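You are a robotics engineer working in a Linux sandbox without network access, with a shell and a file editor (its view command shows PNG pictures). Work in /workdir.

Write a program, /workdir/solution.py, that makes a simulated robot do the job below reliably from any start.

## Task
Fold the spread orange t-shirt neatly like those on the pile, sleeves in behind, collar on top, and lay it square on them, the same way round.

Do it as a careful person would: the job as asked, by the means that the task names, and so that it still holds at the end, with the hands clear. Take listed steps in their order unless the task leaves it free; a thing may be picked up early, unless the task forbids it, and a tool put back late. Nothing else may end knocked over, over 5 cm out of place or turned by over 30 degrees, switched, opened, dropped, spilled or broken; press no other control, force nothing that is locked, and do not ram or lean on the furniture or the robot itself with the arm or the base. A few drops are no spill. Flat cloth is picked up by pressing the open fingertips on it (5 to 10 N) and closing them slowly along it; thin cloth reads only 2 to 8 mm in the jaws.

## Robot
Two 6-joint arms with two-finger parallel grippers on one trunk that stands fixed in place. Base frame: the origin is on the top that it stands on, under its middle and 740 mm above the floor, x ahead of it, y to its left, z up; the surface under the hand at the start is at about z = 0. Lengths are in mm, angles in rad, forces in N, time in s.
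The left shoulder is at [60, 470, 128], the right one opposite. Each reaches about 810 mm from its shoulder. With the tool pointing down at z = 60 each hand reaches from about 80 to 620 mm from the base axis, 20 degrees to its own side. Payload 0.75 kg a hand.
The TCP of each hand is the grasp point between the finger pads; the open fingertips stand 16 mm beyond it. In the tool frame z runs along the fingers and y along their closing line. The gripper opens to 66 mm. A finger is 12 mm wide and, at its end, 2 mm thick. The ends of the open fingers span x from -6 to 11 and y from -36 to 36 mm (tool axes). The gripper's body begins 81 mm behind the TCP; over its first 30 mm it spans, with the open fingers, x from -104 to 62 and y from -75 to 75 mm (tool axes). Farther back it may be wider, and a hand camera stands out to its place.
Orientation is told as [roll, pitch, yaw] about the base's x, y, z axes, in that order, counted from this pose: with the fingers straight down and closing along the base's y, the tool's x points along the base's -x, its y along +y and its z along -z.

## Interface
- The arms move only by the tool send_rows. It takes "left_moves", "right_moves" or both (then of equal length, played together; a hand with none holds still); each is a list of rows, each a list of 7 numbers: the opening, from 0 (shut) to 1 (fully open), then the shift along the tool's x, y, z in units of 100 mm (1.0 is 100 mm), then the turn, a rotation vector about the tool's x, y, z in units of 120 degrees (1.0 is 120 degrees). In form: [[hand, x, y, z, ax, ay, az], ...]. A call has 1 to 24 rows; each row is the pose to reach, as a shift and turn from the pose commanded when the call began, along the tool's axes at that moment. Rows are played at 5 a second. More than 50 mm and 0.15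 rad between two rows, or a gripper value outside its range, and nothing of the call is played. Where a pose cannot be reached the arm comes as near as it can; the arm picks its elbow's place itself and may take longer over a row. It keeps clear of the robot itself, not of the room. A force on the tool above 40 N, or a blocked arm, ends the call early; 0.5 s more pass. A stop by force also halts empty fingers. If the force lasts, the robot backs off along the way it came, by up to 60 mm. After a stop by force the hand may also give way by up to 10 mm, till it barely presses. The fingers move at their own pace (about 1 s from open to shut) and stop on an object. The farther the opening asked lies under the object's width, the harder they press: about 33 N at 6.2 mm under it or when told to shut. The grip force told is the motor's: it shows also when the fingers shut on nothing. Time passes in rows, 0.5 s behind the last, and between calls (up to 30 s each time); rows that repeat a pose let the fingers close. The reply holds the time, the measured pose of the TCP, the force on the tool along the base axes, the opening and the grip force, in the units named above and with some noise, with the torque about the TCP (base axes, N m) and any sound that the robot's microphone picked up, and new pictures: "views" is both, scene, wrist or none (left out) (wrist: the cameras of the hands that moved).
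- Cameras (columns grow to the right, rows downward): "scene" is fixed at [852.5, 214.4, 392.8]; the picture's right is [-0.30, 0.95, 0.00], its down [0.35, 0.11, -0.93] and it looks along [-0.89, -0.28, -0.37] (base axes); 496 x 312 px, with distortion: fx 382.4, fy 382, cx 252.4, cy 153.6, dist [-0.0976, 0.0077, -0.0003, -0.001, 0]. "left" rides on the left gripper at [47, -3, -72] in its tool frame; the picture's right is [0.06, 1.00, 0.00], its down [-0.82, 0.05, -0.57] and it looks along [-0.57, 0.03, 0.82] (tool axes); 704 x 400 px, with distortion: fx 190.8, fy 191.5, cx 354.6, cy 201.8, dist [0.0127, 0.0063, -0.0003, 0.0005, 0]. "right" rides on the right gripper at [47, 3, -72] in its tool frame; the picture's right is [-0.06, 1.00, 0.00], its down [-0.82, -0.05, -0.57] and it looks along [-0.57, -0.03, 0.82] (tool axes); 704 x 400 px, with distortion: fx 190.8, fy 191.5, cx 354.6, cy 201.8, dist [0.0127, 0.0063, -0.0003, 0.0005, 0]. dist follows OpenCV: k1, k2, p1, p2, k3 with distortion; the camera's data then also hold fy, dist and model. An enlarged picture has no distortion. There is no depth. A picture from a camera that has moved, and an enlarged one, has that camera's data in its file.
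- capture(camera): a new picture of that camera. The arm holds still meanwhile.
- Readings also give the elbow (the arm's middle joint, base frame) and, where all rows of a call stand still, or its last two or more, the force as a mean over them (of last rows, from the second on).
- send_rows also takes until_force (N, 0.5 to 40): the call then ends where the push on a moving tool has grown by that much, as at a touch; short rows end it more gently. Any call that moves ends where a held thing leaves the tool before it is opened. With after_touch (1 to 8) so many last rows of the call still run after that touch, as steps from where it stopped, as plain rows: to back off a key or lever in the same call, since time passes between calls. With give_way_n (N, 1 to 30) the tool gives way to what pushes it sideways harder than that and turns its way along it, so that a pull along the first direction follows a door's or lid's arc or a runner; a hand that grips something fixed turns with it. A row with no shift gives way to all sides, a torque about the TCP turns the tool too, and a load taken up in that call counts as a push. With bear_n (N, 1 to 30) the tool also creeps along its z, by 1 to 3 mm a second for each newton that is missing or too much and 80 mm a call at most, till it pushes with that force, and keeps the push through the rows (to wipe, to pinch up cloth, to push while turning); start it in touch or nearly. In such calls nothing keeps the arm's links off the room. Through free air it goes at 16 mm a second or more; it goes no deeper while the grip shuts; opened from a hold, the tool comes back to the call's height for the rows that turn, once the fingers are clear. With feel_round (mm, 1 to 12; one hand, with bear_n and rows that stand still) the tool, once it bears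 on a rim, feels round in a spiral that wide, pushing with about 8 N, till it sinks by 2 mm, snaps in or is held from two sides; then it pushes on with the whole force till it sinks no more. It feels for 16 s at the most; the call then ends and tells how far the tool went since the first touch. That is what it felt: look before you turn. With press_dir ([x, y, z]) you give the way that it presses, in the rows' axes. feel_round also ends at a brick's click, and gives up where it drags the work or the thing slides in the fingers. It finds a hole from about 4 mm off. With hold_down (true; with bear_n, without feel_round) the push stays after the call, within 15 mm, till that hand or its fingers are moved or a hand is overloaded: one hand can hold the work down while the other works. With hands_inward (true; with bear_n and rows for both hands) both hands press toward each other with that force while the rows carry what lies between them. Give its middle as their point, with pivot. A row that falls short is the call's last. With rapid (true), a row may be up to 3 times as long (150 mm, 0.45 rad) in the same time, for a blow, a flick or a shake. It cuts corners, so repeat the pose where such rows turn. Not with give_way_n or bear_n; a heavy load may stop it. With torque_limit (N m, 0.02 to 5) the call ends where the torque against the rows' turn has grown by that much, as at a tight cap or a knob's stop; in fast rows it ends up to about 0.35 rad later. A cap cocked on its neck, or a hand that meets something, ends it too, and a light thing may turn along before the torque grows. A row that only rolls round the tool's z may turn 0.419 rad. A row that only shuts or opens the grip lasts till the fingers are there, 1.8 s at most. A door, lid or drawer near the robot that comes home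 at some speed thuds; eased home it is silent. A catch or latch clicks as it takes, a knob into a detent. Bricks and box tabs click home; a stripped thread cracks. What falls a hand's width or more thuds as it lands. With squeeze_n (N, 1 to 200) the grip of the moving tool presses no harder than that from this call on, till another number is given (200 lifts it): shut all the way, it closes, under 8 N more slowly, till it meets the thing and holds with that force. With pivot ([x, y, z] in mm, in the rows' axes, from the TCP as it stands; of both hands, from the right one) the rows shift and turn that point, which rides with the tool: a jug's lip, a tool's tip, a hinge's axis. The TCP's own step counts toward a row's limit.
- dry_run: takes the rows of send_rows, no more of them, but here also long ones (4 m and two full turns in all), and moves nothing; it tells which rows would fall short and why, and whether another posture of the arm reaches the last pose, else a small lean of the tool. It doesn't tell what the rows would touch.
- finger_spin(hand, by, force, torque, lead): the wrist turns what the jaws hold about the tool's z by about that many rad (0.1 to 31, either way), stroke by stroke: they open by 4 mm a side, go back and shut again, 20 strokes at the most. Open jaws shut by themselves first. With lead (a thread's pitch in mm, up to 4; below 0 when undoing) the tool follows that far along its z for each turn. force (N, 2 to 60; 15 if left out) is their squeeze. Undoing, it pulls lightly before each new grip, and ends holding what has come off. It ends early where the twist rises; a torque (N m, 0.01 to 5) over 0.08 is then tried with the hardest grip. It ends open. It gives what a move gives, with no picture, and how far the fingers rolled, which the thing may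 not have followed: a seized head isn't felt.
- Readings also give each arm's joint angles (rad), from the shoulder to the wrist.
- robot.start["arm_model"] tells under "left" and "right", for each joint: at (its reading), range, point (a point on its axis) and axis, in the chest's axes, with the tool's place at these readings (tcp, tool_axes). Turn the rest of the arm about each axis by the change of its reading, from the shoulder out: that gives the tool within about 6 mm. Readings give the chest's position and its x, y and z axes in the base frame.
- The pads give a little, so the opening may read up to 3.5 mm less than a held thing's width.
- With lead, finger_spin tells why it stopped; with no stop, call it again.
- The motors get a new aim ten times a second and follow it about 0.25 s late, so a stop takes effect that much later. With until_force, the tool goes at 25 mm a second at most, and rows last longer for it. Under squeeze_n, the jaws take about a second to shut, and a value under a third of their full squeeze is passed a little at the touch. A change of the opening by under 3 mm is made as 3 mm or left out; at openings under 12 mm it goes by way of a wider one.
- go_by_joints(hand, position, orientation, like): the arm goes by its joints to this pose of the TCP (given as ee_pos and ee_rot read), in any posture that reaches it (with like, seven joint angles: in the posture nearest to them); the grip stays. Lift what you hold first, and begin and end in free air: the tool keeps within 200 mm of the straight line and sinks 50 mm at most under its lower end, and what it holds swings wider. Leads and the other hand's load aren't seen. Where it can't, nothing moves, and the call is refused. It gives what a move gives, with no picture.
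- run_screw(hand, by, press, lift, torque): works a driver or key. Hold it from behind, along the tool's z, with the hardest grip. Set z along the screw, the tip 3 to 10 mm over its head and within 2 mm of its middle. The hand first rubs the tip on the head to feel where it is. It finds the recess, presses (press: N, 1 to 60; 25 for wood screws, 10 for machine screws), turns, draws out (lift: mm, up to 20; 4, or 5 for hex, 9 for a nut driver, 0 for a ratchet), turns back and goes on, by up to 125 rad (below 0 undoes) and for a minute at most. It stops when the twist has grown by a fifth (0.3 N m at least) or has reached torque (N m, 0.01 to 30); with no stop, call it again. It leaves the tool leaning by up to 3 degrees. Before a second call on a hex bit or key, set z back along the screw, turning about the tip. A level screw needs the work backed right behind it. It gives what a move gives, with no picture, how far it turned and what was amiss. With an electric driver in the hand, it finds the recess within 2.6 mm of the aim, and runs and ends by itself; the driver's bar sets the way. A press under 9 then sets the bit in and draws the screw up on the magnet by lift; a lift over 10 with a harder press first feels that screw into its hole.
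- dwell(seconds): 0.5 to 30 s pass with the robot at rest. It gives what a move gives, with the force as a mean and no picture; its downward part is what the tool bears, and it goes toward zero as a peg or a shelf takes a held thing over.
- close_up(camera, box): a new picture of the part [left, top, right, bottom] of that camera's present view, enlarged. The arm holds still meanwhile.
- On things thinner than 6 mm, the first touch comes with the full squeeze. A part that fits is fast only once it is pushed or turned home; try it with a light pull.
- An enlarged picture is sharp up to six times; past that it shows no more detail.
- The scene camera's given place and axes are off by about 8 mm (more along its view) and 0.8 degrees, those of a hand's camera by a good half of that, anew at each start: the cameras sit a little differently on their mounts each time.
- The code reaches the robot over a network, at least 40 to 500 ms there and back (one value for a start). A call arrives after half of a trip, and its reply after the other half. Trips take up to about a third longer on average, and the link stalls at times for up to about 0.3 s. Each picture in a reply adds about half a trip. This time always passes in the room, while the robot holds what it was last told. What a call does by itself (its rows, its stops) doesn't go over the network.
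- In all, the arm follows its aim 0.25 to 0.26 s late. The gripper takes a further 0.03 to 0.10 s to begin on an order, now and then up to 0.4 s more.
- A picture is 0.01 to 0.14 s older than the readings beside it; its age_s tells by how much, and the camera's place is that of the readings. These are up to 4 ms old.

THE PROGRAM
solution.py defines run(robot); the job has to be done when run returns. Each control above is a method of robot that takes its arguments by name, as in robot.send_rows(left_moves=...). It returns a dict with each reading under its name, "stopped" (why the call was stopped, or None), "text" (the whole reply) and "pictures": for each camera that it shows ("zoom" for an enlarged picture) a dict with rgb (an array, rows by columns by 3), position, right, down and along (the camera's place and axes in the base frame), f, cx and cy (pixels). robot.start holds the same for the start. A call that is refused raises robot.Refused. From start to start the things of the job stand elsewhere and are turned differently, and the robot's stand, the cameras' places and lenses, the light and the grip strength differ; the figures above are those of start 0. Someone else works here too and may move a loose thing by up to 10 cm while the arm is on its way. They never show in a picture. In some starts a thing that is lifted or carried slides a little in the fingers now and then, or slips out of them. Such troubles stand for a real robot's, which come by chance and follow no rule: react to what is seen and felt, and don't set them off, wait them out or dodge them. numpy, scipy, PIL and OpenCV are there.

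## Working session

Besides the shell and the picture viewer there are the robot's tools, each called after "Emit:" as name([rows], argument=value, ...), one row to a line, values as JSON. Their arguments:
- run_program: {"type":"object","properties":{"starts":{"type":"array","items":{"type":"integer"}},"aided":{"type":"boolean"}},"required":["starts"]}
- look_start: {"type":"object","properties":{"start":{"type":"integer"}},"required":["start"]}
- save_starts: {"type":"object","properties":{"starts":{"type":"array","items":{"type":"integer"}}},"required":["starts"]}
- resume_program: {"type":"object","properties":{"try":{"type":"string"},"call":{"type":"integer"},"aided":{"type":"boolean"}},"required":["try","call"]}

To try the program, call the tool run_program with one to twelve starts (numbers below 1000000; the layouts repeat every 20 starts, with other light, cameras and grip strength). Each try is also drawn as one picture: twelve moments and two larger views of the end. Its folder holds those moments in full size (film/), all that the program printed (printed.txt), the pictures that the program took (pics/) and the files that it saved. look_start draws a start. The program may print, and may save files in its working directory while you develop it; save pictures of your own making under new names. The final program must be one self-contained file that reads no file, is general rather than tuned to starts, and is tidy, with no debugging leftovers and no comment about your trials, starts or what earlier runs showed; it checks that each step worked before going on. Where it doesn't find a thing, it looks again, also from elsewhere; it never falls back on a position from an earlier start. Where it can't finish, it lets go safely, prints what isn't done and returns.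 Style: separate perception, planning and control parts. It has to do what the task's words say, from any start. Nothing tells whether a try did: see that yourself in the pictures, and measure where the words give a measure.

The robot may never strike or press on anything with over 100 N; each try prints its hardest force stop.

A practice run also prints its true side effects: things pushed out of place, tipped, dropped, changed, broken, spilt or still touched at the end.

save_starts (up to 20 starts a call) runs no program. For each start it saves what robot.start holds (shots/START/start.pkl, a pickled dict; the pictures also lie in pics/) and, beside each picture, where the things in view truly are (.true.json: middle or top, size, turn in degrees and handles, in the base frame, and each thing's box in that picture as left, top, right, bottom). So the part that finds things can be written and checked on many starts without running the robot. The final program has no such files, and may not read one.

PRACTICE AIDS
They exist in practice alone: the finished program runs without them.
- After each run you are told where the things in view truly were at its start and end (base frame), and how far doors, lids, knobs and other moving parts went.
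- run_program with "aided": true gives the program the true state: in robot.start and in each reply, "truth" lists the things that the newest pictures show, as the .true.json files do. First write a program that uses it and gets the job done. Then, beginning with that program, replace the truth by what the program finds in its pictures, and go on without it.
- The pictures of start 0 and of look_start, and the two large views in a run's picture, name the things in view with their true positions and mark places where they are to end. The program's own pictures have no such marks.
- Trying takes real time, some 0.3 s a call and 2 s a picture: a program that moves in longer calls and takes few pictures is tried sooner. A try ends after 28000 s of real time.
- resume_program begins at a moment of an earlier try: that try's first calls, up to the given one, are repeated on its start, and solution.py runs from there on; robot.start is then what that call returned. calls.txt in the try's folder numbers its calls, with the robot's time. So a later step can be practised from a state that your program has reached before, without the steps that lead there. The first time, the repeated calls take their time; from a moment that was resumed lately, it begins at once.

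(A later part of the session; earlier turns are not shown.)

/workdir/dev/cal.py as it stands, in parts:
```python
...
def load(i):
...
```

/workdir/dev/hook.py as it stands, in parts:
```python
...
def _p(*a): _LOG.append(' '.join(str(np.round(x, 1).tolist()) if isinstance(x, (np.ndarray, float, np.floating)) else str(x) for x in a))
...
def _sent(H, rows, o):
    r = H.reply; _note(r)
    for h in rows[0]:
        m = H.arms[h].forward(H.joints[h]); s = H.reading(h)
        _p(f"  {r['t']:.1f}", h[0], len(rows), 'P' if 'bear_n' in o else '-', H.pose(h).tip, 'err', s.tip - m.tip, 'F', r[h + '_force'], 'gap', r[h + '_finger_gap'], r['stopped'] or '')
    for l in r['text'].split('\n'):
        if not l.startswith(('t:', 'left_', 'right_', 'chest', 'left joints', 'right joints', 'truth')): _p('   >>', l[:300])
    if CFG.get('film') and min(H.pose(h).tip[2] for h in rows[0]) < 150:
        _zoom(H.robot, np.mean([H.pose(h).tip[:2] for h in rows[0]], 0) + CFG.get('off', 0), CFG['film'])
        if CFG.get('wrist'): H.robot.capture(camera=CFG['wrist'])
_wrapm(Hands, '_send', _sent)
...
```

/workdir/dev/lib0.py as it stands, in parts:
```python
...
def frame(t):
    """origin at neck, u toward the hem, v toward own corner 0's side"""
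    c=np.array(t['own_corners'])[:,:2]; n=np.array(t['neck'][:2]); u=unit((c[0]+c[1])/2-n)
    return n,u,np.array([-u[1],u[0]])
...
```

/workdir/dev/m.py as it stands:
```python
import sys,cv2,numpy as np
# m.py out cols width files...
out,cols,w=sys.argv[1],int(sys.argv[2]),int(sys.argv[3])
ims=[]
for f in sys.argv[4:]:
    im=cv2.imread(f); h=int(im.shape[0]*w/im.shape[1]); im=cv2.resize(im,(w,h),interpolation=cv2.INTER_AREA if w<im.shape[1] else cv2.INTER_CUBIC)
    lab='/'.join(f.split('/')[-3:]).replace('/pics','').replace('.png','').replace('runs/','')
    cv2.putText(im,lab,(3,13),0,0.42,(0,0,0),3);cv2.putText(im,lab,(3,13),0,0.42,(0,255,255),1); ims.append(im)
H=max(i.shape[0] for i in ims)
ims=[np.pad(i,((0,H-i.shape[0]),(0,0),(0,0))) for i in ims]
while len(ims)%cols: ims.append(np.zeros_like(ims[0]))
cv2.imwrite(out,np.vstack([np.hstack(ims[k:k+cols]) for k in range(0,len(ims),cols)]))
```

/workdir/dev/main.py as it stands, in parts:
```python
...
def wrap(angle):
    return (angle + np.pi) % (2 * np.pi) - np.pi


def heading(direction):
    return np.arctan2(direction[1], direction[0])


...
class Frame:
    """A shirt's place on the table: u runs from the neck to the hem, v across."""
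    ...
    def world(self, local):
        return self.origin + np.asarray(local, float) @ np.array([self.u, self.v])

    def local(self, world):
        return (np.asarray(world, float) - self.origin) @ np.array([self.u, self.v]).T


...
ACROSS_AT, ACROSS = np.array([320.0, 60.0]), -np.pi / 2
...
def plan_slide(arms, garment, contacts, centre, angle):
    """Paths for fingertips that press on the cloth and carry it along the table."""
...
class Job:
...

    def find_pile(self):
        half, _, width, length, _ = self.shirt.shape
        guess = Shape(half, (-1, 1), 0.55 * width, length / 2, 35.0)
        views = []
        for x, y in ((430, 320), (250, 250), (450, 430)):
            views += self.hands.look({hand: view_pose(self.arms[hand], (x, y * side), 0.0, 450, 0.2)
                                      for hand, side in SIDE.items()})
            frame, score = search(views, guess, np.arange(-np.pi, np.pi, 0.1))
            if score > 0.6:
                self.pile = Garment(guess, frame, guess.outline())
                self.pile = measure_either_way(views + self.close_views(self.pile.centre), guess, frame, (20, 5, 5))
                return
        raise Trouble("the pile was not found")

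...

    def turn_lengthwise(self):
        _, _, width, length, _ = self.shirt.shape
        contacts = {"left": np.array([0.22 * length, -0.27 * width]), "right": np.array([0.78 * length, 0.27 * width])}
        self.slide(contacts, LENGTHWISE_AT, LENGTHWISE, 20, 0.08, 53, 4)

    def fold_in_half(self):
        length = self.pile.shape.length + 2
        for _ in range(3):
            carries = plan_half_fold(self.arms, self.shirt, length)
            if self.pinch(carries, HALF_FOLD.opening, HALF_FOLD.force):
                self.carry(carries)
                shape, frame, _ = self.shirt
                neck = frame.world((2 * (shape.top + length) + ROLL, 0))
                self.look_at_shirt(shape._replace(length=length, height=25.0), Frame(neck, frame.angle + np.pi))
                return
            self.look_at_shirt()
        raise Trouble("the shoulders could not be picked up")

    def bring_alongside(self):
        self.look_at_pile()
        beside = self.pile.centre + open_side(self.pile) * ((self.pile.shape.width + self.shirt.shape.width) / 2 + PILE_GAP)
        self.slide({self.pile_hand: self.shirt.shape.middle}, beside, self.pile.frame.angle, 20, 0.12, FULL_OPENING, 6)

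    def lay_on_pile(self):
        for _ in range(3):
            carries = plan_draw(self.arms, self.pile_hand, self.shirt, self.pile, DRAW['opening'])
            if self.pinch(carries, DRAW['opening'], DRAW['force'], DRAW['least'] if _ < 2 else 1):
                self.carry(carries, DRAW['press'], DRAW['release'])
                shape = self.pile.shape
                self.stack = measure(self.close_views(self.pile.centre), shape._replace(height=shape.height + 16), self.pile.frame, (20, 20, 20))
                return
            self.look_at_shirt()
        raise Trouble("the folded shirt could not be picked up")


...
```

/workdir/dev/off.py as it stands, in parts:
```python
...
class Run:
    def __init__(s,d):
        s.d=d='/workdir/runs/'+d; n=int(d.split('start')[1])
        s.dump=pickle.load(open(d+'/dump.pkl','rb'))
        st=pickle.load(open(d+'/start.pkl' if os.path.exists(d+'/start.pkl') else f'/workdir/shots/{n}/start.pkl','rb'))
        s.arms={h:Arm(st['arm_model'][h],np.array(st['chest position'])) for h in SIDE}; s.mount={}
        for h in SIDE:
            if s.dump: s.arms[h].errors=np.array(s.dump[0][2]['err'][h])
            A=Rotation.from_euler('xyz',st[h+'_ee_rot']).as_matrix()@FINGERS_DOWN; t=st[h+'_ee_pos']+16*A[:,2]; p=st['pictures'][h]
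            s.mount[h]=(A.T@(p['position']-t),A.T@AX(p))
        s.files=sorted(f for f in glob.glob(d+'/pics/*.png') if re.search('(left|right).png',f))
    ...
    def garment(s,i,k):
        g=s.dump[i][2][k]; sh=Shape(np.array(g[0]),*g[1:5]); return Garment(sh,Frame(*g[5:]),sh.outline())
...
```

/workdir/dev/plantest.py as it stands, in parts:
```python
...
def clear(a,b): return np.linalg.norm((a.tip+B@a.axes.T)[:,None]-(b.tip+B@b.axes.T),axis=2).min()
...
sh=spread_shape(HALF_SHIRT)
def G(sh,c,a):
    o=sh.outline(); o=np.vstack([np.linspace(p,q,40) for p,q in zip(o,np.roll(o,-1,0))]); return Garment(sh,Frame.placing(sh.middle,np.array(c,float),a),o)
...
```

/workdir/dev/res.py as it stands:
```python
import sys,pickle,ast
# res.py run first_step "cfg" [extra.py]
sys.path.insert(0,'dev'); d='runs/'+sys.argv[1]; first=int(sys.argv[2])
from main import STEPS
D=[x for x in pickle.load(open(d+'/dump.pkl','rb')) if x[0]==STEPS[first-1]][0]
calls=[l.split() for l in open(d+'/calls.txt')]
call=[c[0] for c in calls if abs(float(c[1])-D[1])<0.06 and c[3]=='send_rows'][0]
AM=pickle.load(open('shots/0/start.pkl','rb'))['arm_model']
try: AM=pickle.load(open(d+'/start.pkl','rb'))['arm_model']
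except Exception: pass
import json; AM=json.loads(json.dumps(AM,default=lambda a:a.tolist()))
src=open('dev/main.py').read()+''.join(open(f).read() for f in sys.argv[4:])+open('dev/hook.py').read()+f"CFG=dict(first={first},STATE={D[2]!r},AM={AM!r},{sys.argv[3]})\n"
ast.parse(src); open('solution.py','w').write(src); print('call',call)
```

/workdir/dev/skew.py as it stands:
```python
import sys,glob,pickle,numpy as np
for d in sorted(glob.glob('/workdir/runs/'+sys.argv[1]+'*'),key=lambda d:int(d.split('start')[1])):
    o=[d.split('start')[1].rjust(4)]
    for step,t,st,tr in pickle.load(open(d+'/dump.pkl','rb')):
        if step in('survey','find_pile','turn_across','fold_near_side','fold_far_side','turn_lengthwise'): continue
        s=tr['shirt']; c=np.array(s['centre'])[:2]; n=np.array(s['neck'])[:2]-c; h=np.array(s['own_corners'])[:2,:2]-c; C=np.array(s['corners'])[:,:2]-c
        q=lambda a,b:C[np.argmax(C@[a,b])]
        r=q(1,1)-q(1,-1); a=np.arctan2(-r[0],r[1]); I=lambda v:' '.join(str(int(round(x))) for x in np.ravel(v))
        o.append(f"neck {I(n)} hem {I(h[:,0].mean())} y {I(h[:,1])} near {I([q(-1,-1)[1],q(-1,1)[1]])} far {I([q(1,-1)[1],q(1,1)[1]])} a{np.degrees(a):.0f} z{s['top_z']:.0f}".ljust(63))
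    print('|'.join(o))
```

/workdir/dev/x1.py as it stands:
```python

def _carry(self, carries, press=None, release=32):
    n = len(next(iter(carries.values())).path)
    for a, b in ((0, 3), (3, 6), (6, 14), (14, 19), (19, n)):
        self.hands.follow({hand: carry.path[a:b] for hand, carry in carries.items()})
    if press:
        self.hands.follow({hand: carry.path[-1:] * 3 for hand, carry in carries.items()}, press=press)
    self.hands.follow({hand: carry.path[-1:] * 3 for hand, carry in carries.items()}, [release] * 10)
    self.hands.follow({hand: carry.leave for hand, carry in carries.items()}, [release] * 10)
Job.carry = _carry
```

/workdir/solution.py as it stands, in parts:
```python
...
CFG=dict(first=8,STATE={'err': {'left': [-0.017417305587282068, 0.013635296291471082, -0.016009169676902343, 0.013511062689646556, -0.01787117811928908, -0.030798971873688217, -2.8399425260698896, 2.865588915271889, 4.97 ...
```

View /tmp/a.png

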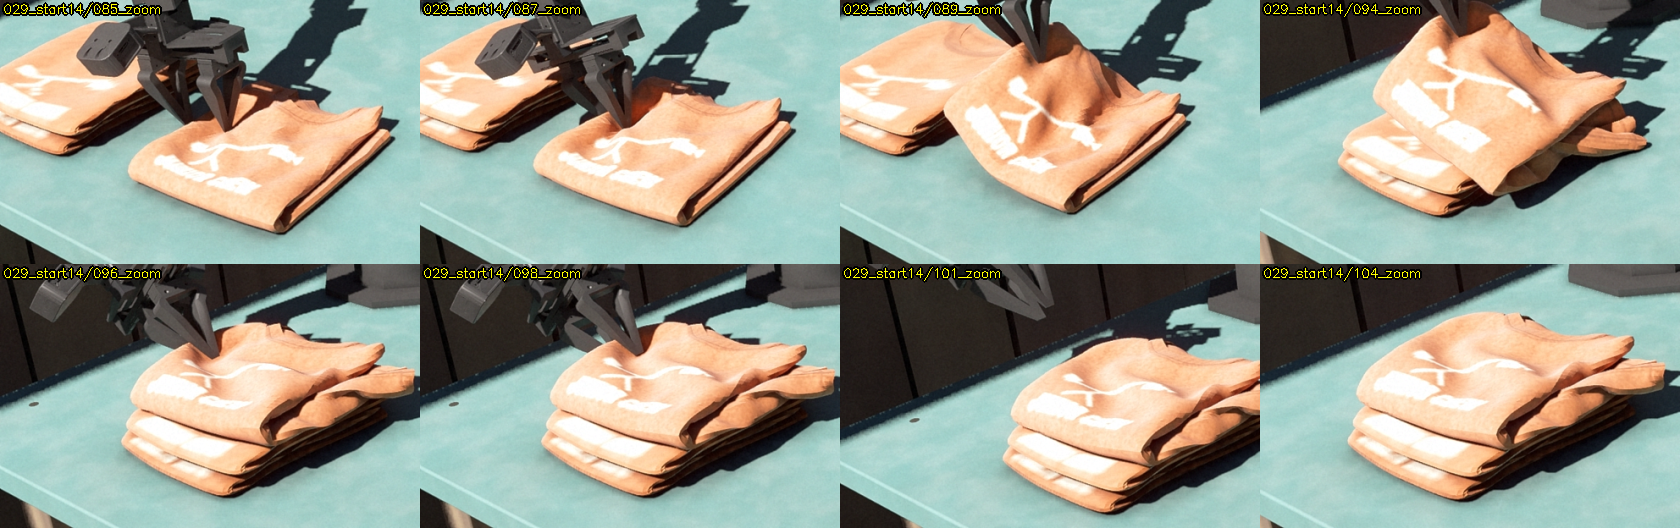

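```bash
cd /workdir; python3 dev/res.py 025_start14 8 "film=125,off=np.array([0,50]),SET=dict(DRAW=dict(low=26,high=84,mid=0.15,end=0.7,slack=18,back=35,brink=-25,keep=1.0))" dev/x1.py
```

```text
call 55
```

Emit:
resume_program(try="025_start14", call=55, aided=true)

```text
start 14: the program ran to its end; ended at 183 s after 26 calls; force stops 0; side effects: none; picture: runs/030_start14/film.png
truly, at the start (base frame, mm): orange t-shirt middle [367.0, 160.0, 2.0], its own corners (two of the hem, then the upper outer ends) [[615.0, 300.0, 2.0], [579.0, -31.0, 2.0], [225.0, -79.0, 3.0], [281.0, 423.0, 3.0]], the middle of its top edge [165.0, 182.0, 2.0], 100% lying open; folded orange t-shirt middle [437.0, -297.0, 31.0], turned 91.0 degrees; folded orange t-shirt middle [439.0, -300.0, 10.0], turned 89.0 degrees
truly, at the end (base frame, mm): orange t-shirt middle [439.0, -302.0, 54.0], its own corners (two of the hem, then the upper outer ends) [[352.0, -334.0, 57.0], [348.0, -261.0, 50.0], [419.0, -339.0, 55.0], [438.0, -316.0, 46.0]], the middle of its top edge [332.0, -321.0, 43.0], 28% lying open; folded orange t-shirt middle [437.0, -297.0, 31.0], turned 91.0 degrees; folded orange t-shirt middle [439.0, -300.0, 10.0], turned 89.0 degrees
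```

```bash
cd /workdir; python3 dev/skew.py 030; grep " 13 P" runs/030*/log.txt; python3 dev/m.py /tmp/a.png 4 420 $(ls runs/030_start14/pics/*zoom.png | tail -9 | head -8)
```

```text
  14|neck -107 -19 hem -89 y -32 41 near -101 94 far -75 102 a3 z79 
  163.8 r 13 P [437.4, -107.4, 1.6] err [2.2, -1.3, 6.1] F [2.1, 0.0, 4.9] gap 5.5 
```

View /tmp/a.png

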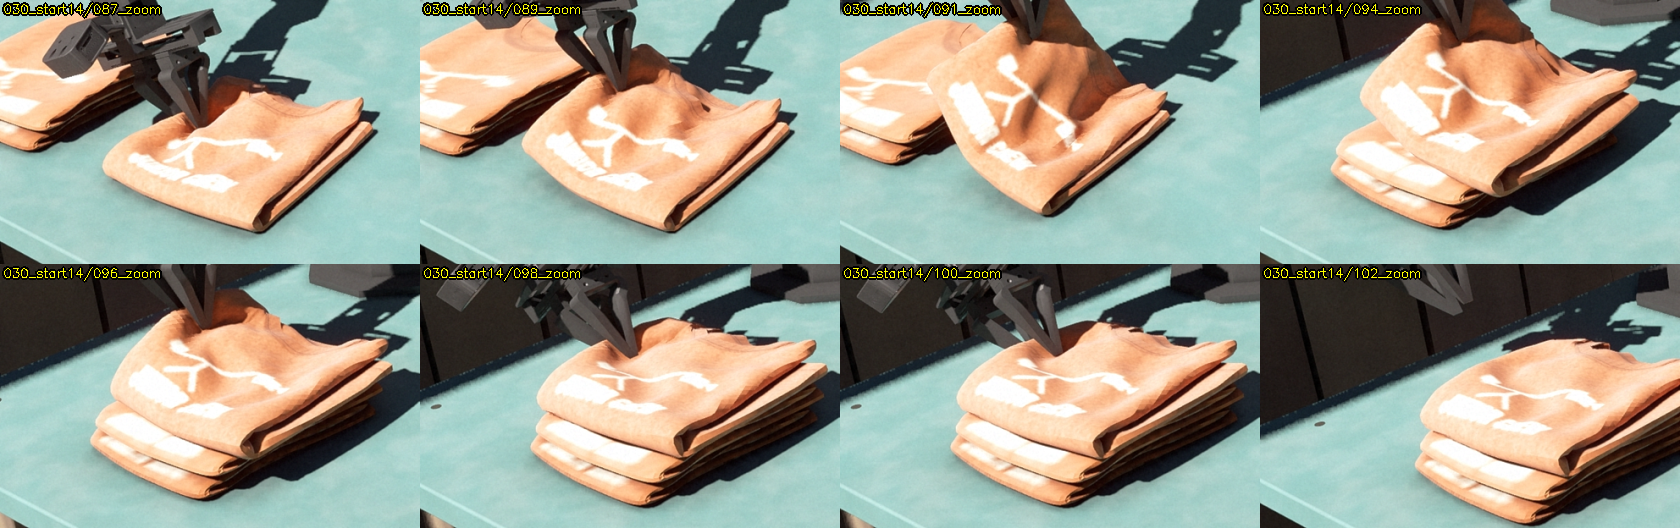

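```bash
cd /workdir; python3 - <<'E'
s=open('dev/hook.py').read()
s=s.replace("        if CFG.get('wrist')","""        t = _TR['shirt']; c = np.array(t['centre']); _p('   REL neck', np.array(t['neck']) - c, 'hem', np.array(t['own_corners'])[:2] - c, 'c', c, t['top_z'])
        if CFG.get('wrist')""")
open('dev/hook.py','w').write(s)
E
python3 dev/res.py 025_start14 8 "film=125,off=np.array([0,50]),SET=dict(DRAW=dict(low=26,high=84,mid=0.15,end=0.7,slack=18,back=35,brink=-25,keep=1.0,depth=27,lean=0.35,least=4))" dev/x1.py
```

```text
call 55
```

Emit:
resume_program(try="025_start14", call=55, aided=true)

```text
start 14: the program ran to its end; ended at 183 s after 26 calls; force stops 0; side effects: none; picture: runs/031_start14/film.png
truly, at the start (base frame, mm): orange t-shirt middle [367.0, 160.0, 2.0], its own corners (two of the hem, then the upper outer ends) [[615.0, 300.0, 2.0], [579.0, -31.0, 2.0], [225.0, -79.0, 3.0], [281.0, 423.0, 3.0]], the middle of its top edge [165.0, 182.0, 2.0], 100% lying open; folded orange t-shirt middle [437.0, -297.0, 31.0], turned 91.0 degrees; folded orange t-shirt middle [439.0, -300.0, 10.0], turned 89.0 degrees
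truly, at the end (base frame, mm): orange t-shirt middle [435.0, -301.0, 54.0], its own corners (two of the hem, then the upper outer ends) [[349.0, -336.0, 57.0], [342.0, -264.0, 50.0], [417.0, -337.0, 55.0], [434.0, -316.0, 47.0]], the middle of its top edge [328.0, -324.0, 44.0], 28% lying open; folded orange t-shirt middle [437.0, -297.0, 31.0], turned 91.0 degrees; folded orange t-shirt middle [439.0, -300.0, 10.0], turned 89.0 degrees
```

```bash
cd /workdir; python3 dev/skew.py 031; grep -E " 13 P|REL" runs/031*/log.txt
```

```text
  14|neck -107 -23 hem -90 y -35 37 near -105 89 far -70 105 a8 z75 
   REL neck [-108.0, -5.0, -10.0] hem [[-90.0, -23.0, 3.0], [-90.0, 38.0, -3.0]] c [439.0, -49.0, 12.0] 34.0
   REL neck [-108.0, -5.0, -10.0] hem [[-90.0, -23.0, 3.0], [-90.0, 38.0, -3.0]] c [439.0, -49.0, 12.0] 33.0
  163.9 r 13 P [437.4, -113.4, 1.6] err [2.4, -2.6, 5.6] F [-0.8, -3.0, 9.4] gap 6.3 
   REL neck [-107.0, -9.0, -10.0] hem [[-90.0, -28.0, 4.0], [-91.0, 38.0, -3.0]] c [439.0, -50.0, 12.0] 33.0
   REL neck [-108.0, -15.0, -10.0] hem [[-88.0, -28.0, 0.0], [-90.0, 33.0, -13.0]] c [437.0, -62.0, 22.0] 78.0
   REL neck [-104.0, -26.0, 1.0] hem [[-86.0, -27.0, 13.0], [-91.0, 9.0, -36.0]] c [436.0, -117.0, 50.0] 138.0
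   REL neck [-106.0, -25.0, -8.0] hem [[-87.0, -31.0, 4.0], [-92.0, 27.0, -20.0]] c [435.0, -265.0, 70.0] 139.0
   REL neck [-106.0, -24.0, -14.0] hem [[-86.0, -34.0, -3.0], [-93.0, 31.0, -11.0]] c [436.0, -285.0, 61.0] 114.0
   REL neck [-106.0, -23.0, -10.0] hem [[-86.0, -34.0, 3.0], [-92.0, 38.0, -3.0]] c [435.0, -302.0, 54.0] 77.0
   REL neck [-107.0, -23.0, -10.0] hem [[-86.0, -35.0, 3.0], [-93.0, 37.0, -4.0]] c [435.0, -301.0, 54.0] 75.0
   REL neck [-107.0, -23.0, -10.0] hem [[-86.0, -35.0, 3.0], [-93.0, 37.0, -4.0]] c [435.0, -301.0, 54.0] 75.0
```

```bash
cd /workdir/dev; cat > bias.py <<'E'
from off import *
for d in sorted(glob.glob('/workdir/runs/'+sys.argv[1]+'*'),key=lambda d:int(d.split('start')[1])):
    R=Run(d.split('/')[-1]); N=[x[0] for x in R.dump]; o=[d.split('start')[1].rjust(4)]
    if 'lay_on_pile' not in N: continue
    T=lambda s:R.dump[N.index(s)][3]; Gm=lambda s,k:R.garment(N.index(s),k); I=lambda v:' '.join(f'{x:3.0f}' for x in np.ravel(v))
    for s in('survey','turn_lengthwise'): o.append('neck '+I(Gm(s,'shirt').frame.origin-T(s)['shirt']['neck'][:2]))
    for s in('find_pile','bring_alongside'):
        p=Gm(s,'pile'); o.append('pile '+I([*(p.centre-T(s)['pile']['centre'][:2]),np.degrees(wrap(p.frame.angle))]))
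    g=Gm('bring_alongside','shirt'); t=T('bring_alongside')['shirt']
    o.append('packet-centroid '+I([*(g.centre-t['centre'][:2]),np.degrees(wrap(g.frame.angle))])+' neck '+I(g.frame.origin-t['neck'][:2]))
    t=T('lay_on_pile'); o.append('final '+I(np.subtract(t['shirt']['centre'],t['pile']['centre'])[:2]))
    print('|'.join(o))
E
python3 bias.py 025
```

```text
   1|neck  -4   3|neck  -7   6|pile  -2   4   2|pile  -3   4   3|packet-centroid  -9   8   3 neck  -4  11|final   3   0
   3|neck  -4   1|neck  -9   4|pile  -4  -1   2|pile  -5  -1   2|packet-centroid -14  -0   7 neck   1   2|final   4   7
   4|neck   1   3|neck  -2   5|pile   2   3   2|pile   1   3   2|packet-centroid  -6   3   4 neck   3   2|final   6   7
  11|neck  -4  -1|neck -11   0|pile  -6  -2   1|pile  -7  -2   2|packet-centroid -15   2   3 neck  -0   3|final   5  -3
  14|neck   4  -1|neck  -2   0|pile   0  -3   1|pile  -0  -3   2|packet-centroid  -5   2   3 neck   4   1|final   1   2
  17|neck  -1   1|neck  -6   4|pile  -2   1   2|pile  -3   2   2|packet-centroid -11   3   4 neck   3   6|final   4  -2
  18|neck  -1  -0|neck  -7   4|pile  -2  -0   2|pile  -3  -0   3|packet-centroid  -8   3   4 neck   1   1|final   2   4
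  20|neck   8   0|neck   1   6|pile   9   1   2|pile   7   1   2|packet-centroid  -4   0   2 neck   8   3|final   7  12
  22|neck   4  -0|neck  -3   0|pile   2  -1   2|pile   2  -1   2|packet-centroid  -5   1   3 neck  -1  -7|final   2   8
  24|neck   0   2|neck  -6   6|pile   1   1   1|pile   0   2   2|packet-centroid -12   3   4 neck   4   5|final   6   3
  26|neck   1   2|neck  -5  -1|pile  -5  -1   1|pile  -5  -1   1|packet-centroid -15  -2   2 neck  -9   3|final   7  -1
  27|neck   3   0|neck  -3  -0|pile   1  -1   1|pile   0  -0   2|packet-centroid -11   1   3 neck  -4   3|final   5   4
```

```bash
cd /workdir/dev; cat > half.py <<'E'
from off import *
for d in sorted(glob.glob('/workdir/runs/'+sys.argv[1]+'*'),key=lambda d:int(d.split('start')[1])):
    R=Run(d.split('/')[-1]); N=[x[0] for x in R.dump]; o=[d.split('start')[1].rjust(4)]
    if 'fold_in_half' not in N: continue
    T=lambda s:R.dump[N.index(s)][3]['shirt']; Gm=lambda s,k:R.garment(N.index(s),k); I=lambda v:' '.join(f'{x:3.0f}' for x in np.ravel(v))
    a,b=T('turn_lengthwise'),T('fold_in_half'); g=Gm('turn_lengthwise','shirt')
    ha,hb=np.array(a['own_corners'])[:2,:2],np.array(b['own_corners'])[:2,:2]; F=Frame(a['neck'][:2],g.frame.angle)
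    o+=['hem u '+I(F.local(ha)[:,0]),'sleeves '+I(F.local(np.array(a['own_corners'])[2:,:2])),'hem moved '+I((hb-ha).mean(0)),'neck to '+I(F.local(b['neck'][:2])),'pile L '+I(Gm('find_pile','pile').shape.length),'strip L'+I(g.shape.length), 'c '+I(g.centre)]
    print('|'.join(o))
E
python3 half.py 025; cd ..; python3 dev/m.py /tmp/a.png 4 460 $(for s in 4 11 17 24 14 18 27 26; do ls runs/025_start$s/pics/*zoom.png | tail -4 | head -2; done)
```

```text
   1|hem u 427 423|sleeves 112  23 102 -27|hem moved  10   0|neck to 422  -1|pile L 212|strip L444|c 342  -8
   3|hem u 428 418|sleeves  96  32  90 -53|hem moved   8   2|neck to 423   1|pile L 213|strip L446|c 341  -9
   4|hem u 424 423|sleeves  96  22  86 -47|hem moved   7   1|neck to 428  -1|pile L 218|strip L444|c 339  -6
  11|hem u 424 423|sleeves  93  19  93 -32|hem moved   9  -1|neck to 432   2|pile L 215|strip L442|c 338  -7
  14|hem u 427 427|sleeves 105  30  86 -47|hem moved   7   2|neck to 437   3|pile L 220|strip L446|c 341  -1
  17|hem u 429 426|sleeves 108  21  92 -49|hem moved  12   2|neck to 430   3|pile L 214|strip L444|c 340  -6
  18|hem u 428 428|sleeves 103  29  87 -44|hem moved  10   8|neck to 430  -3|pile L 217|strip L445|c 340  -5
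  20|hem u 428 423|sleeves 106  28  83 -44|hem moved   4   2|neck to 430  -2|pile L 219|strip L441|c 341  -5
  22|hem u 429 419|sleeves 105  21  88 -50|hem moved   8  -3|neck to 418  -5|pile L 215|strip L444|c 339  -5
  24|hem u 430 432|sleeves 104  25  90 -52|hem moved  12   6|neck to 438  -2|pile L 218|strip L445|c 339  -4
  26|hem u 430 426|sleeves 104  28  92 -51|hem moved   7   5|neck to 413   8|pile L 213|strip L443|c 342  -5
  27|hem u 427 422|sleeves  99  30  90 -47|hem moved   6   2|neck to 419   1|pile L 216|strip L444|c 339  -2
```

View /tmp/a.png

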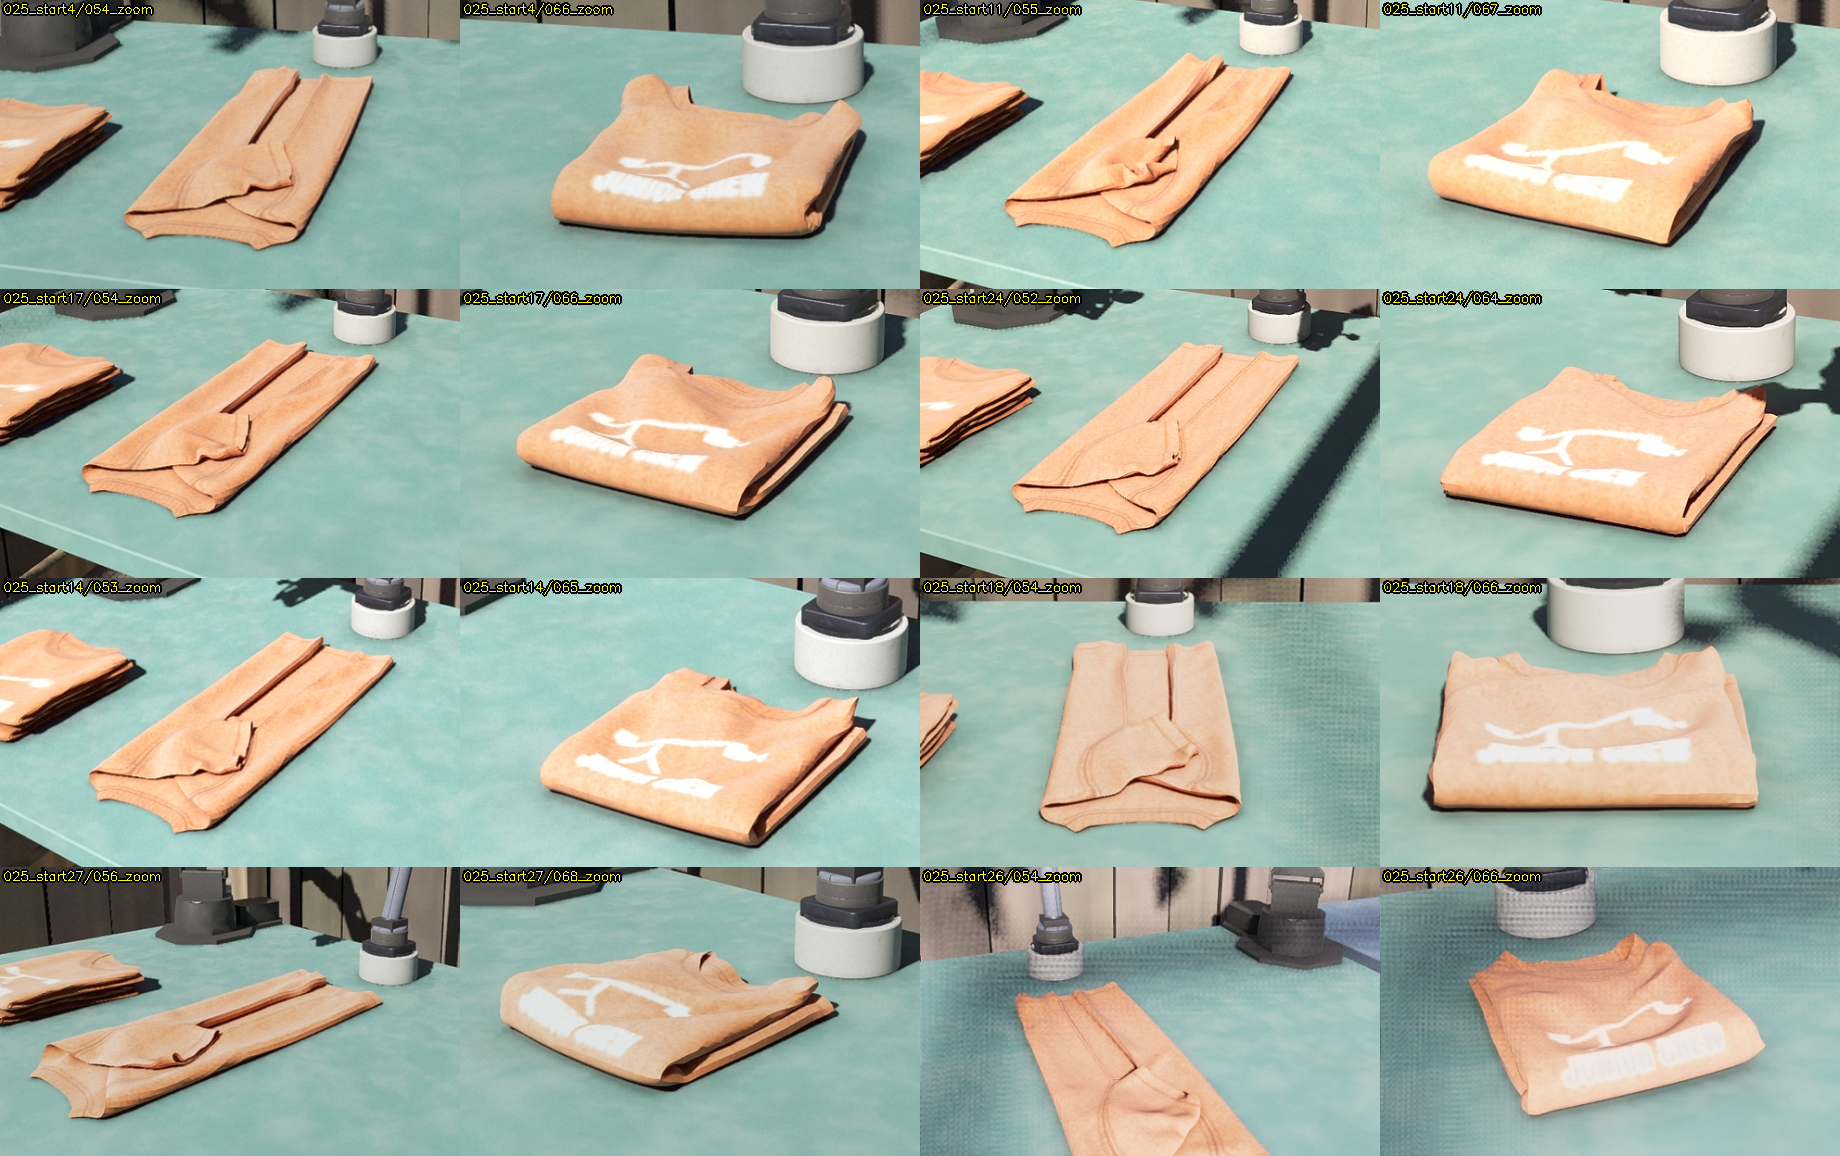

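```bash
cd /workdir/dev; cat > t7.py <<'E'
from plantest import *
L=[]
for k in range(20):
    t=[x for x in (lambda j:j if isinstance(j,list) else list(j.values())[0])(json.load(open(f'/workdir/shots/{k}/pics/000_scene.true.json'))) if x['name']=='orange t-shirt'][0]
    h=np.mean(t['own_corners'][:2],0)[:2]; n=np.array(t['neck'][:2]); a=heading(h-n); L.append((Frame(n,a).world(sh.middle),a))
print([(int(c[0]),int(c[1]),round(float(a),2)) for c,a in L])
con={'left':np.array([55,70.]),'right':np.array([315,-130.])}; mid=np.mean(list(con.values()),0)
def test(c,a,k=1):
    g=G(sh,c,a); p=plan_slide(arms,g,{h:mid+k*(v-mid) for h,v in con.items()},ACROSS_AT,ACROSS); t=T[:]; T.clear(); return t
print([test(*l) for l in L])
for r in(50,100):
  for ang in np.arange(0,6.2,np.pi/4):
    d=r*np.array([np.cos(ang),np.sin(ang)]); print(d.round(),[int(sum(max(test(c+d,a,k))<2 for c,a in L)) for k in(1,.8,.62)],end='; ')
E
python3 t7.py
```

```text
Traceback (most recent call last):
  File "/workdir/dev/t7.py", line 4, in <module>
    t=[x for x in (lambda j:j if isinstance(j,list) else list(j.values())[0])(json.load(open(f'/workdir/shots/{k}/pics/000_scene.true.json'))) if x['name']=='orange t-shirt'][0]
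                  ~~~~~~~~~~~~~~~~~~~~~~~~~~~~~~~~~~~~~~~~~~~~~~~~~~~~~~~~~~~^^^^^^^^^^^^^^^^^^^^^^^^^^^^^^^^^^^^^^^^^^^^^^^^^^^^^^^^^^^^^^^^^
TypeError: 'float' object is not iterable
```

```bash
cd /workdir/dev; sed -i 's/list(j.values())\[0\]/[v for v in j.values() if isinstance(v,list)][0]/' t7.py; python3 t7.py
```

```text
[(380, 68, -0.01), (371, 117, 0.12), (362, 129, -0.04), (347, 116, -0.02), (358, 165, -0.15), (358, 139, 0.04), (396, 55, -0.01), (340, 155, 0.12), (391, 120, 0.03), (338, 112, 0.13), (338, 111, -0.11), (351, 103, 0.03), (371, 116, -0.05), (339, 109, 0.07), (373, 159, -0.11), (359, 156, 0.12), (358, 105, -0.0), (368, 116, -0.1), (380, 143, -0.02), (370, 144, 0.09)]
[[0.0, 0.1], [0.0, 0.45], [0.0, 0.25], [0.0, 0.2], [0.0, 0.3], [0.0, 0.4], [0.0, 0.15], [0.0, 0.5], [0.0, 0.45], [0.0, 0.3], [0.0, 0.05], [0.0, 0.2], [0.0, 0.25], [0.0, 0.2], [0.0, 0.35], [0.0, 9.0], [0.0, 0.2], [0.0, 0.2], [0.0, 0.45], [0.0, 0.55]]
[50.  0.] [11, 13, 16]; [35. 35.] [9, 12, 12]; [ 0. 50.] [12, 14, 18]; [-35.  35.] [19, 20, 20]; [-50.   0.] [20, 20, 20]; [-35. -35.] [20, 20, 20]; [ -0. -50.] [20, 20, 20]; [ 35. -35.] [18, 20, 20]; [100.   0.] [1, 1, 7]; [71. 71.] [0, 1, 1]; [  0. 100.] [2, 6, 8]; [-71.  71.] [19, 20, 20]; [-100.    0.] [20, 20, 20]; [-71. -71.] [20, 20, 20]; [  -0. -100.] [20, 20, 20]; [ 71. -71.] [14, 20, 20]; 
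```

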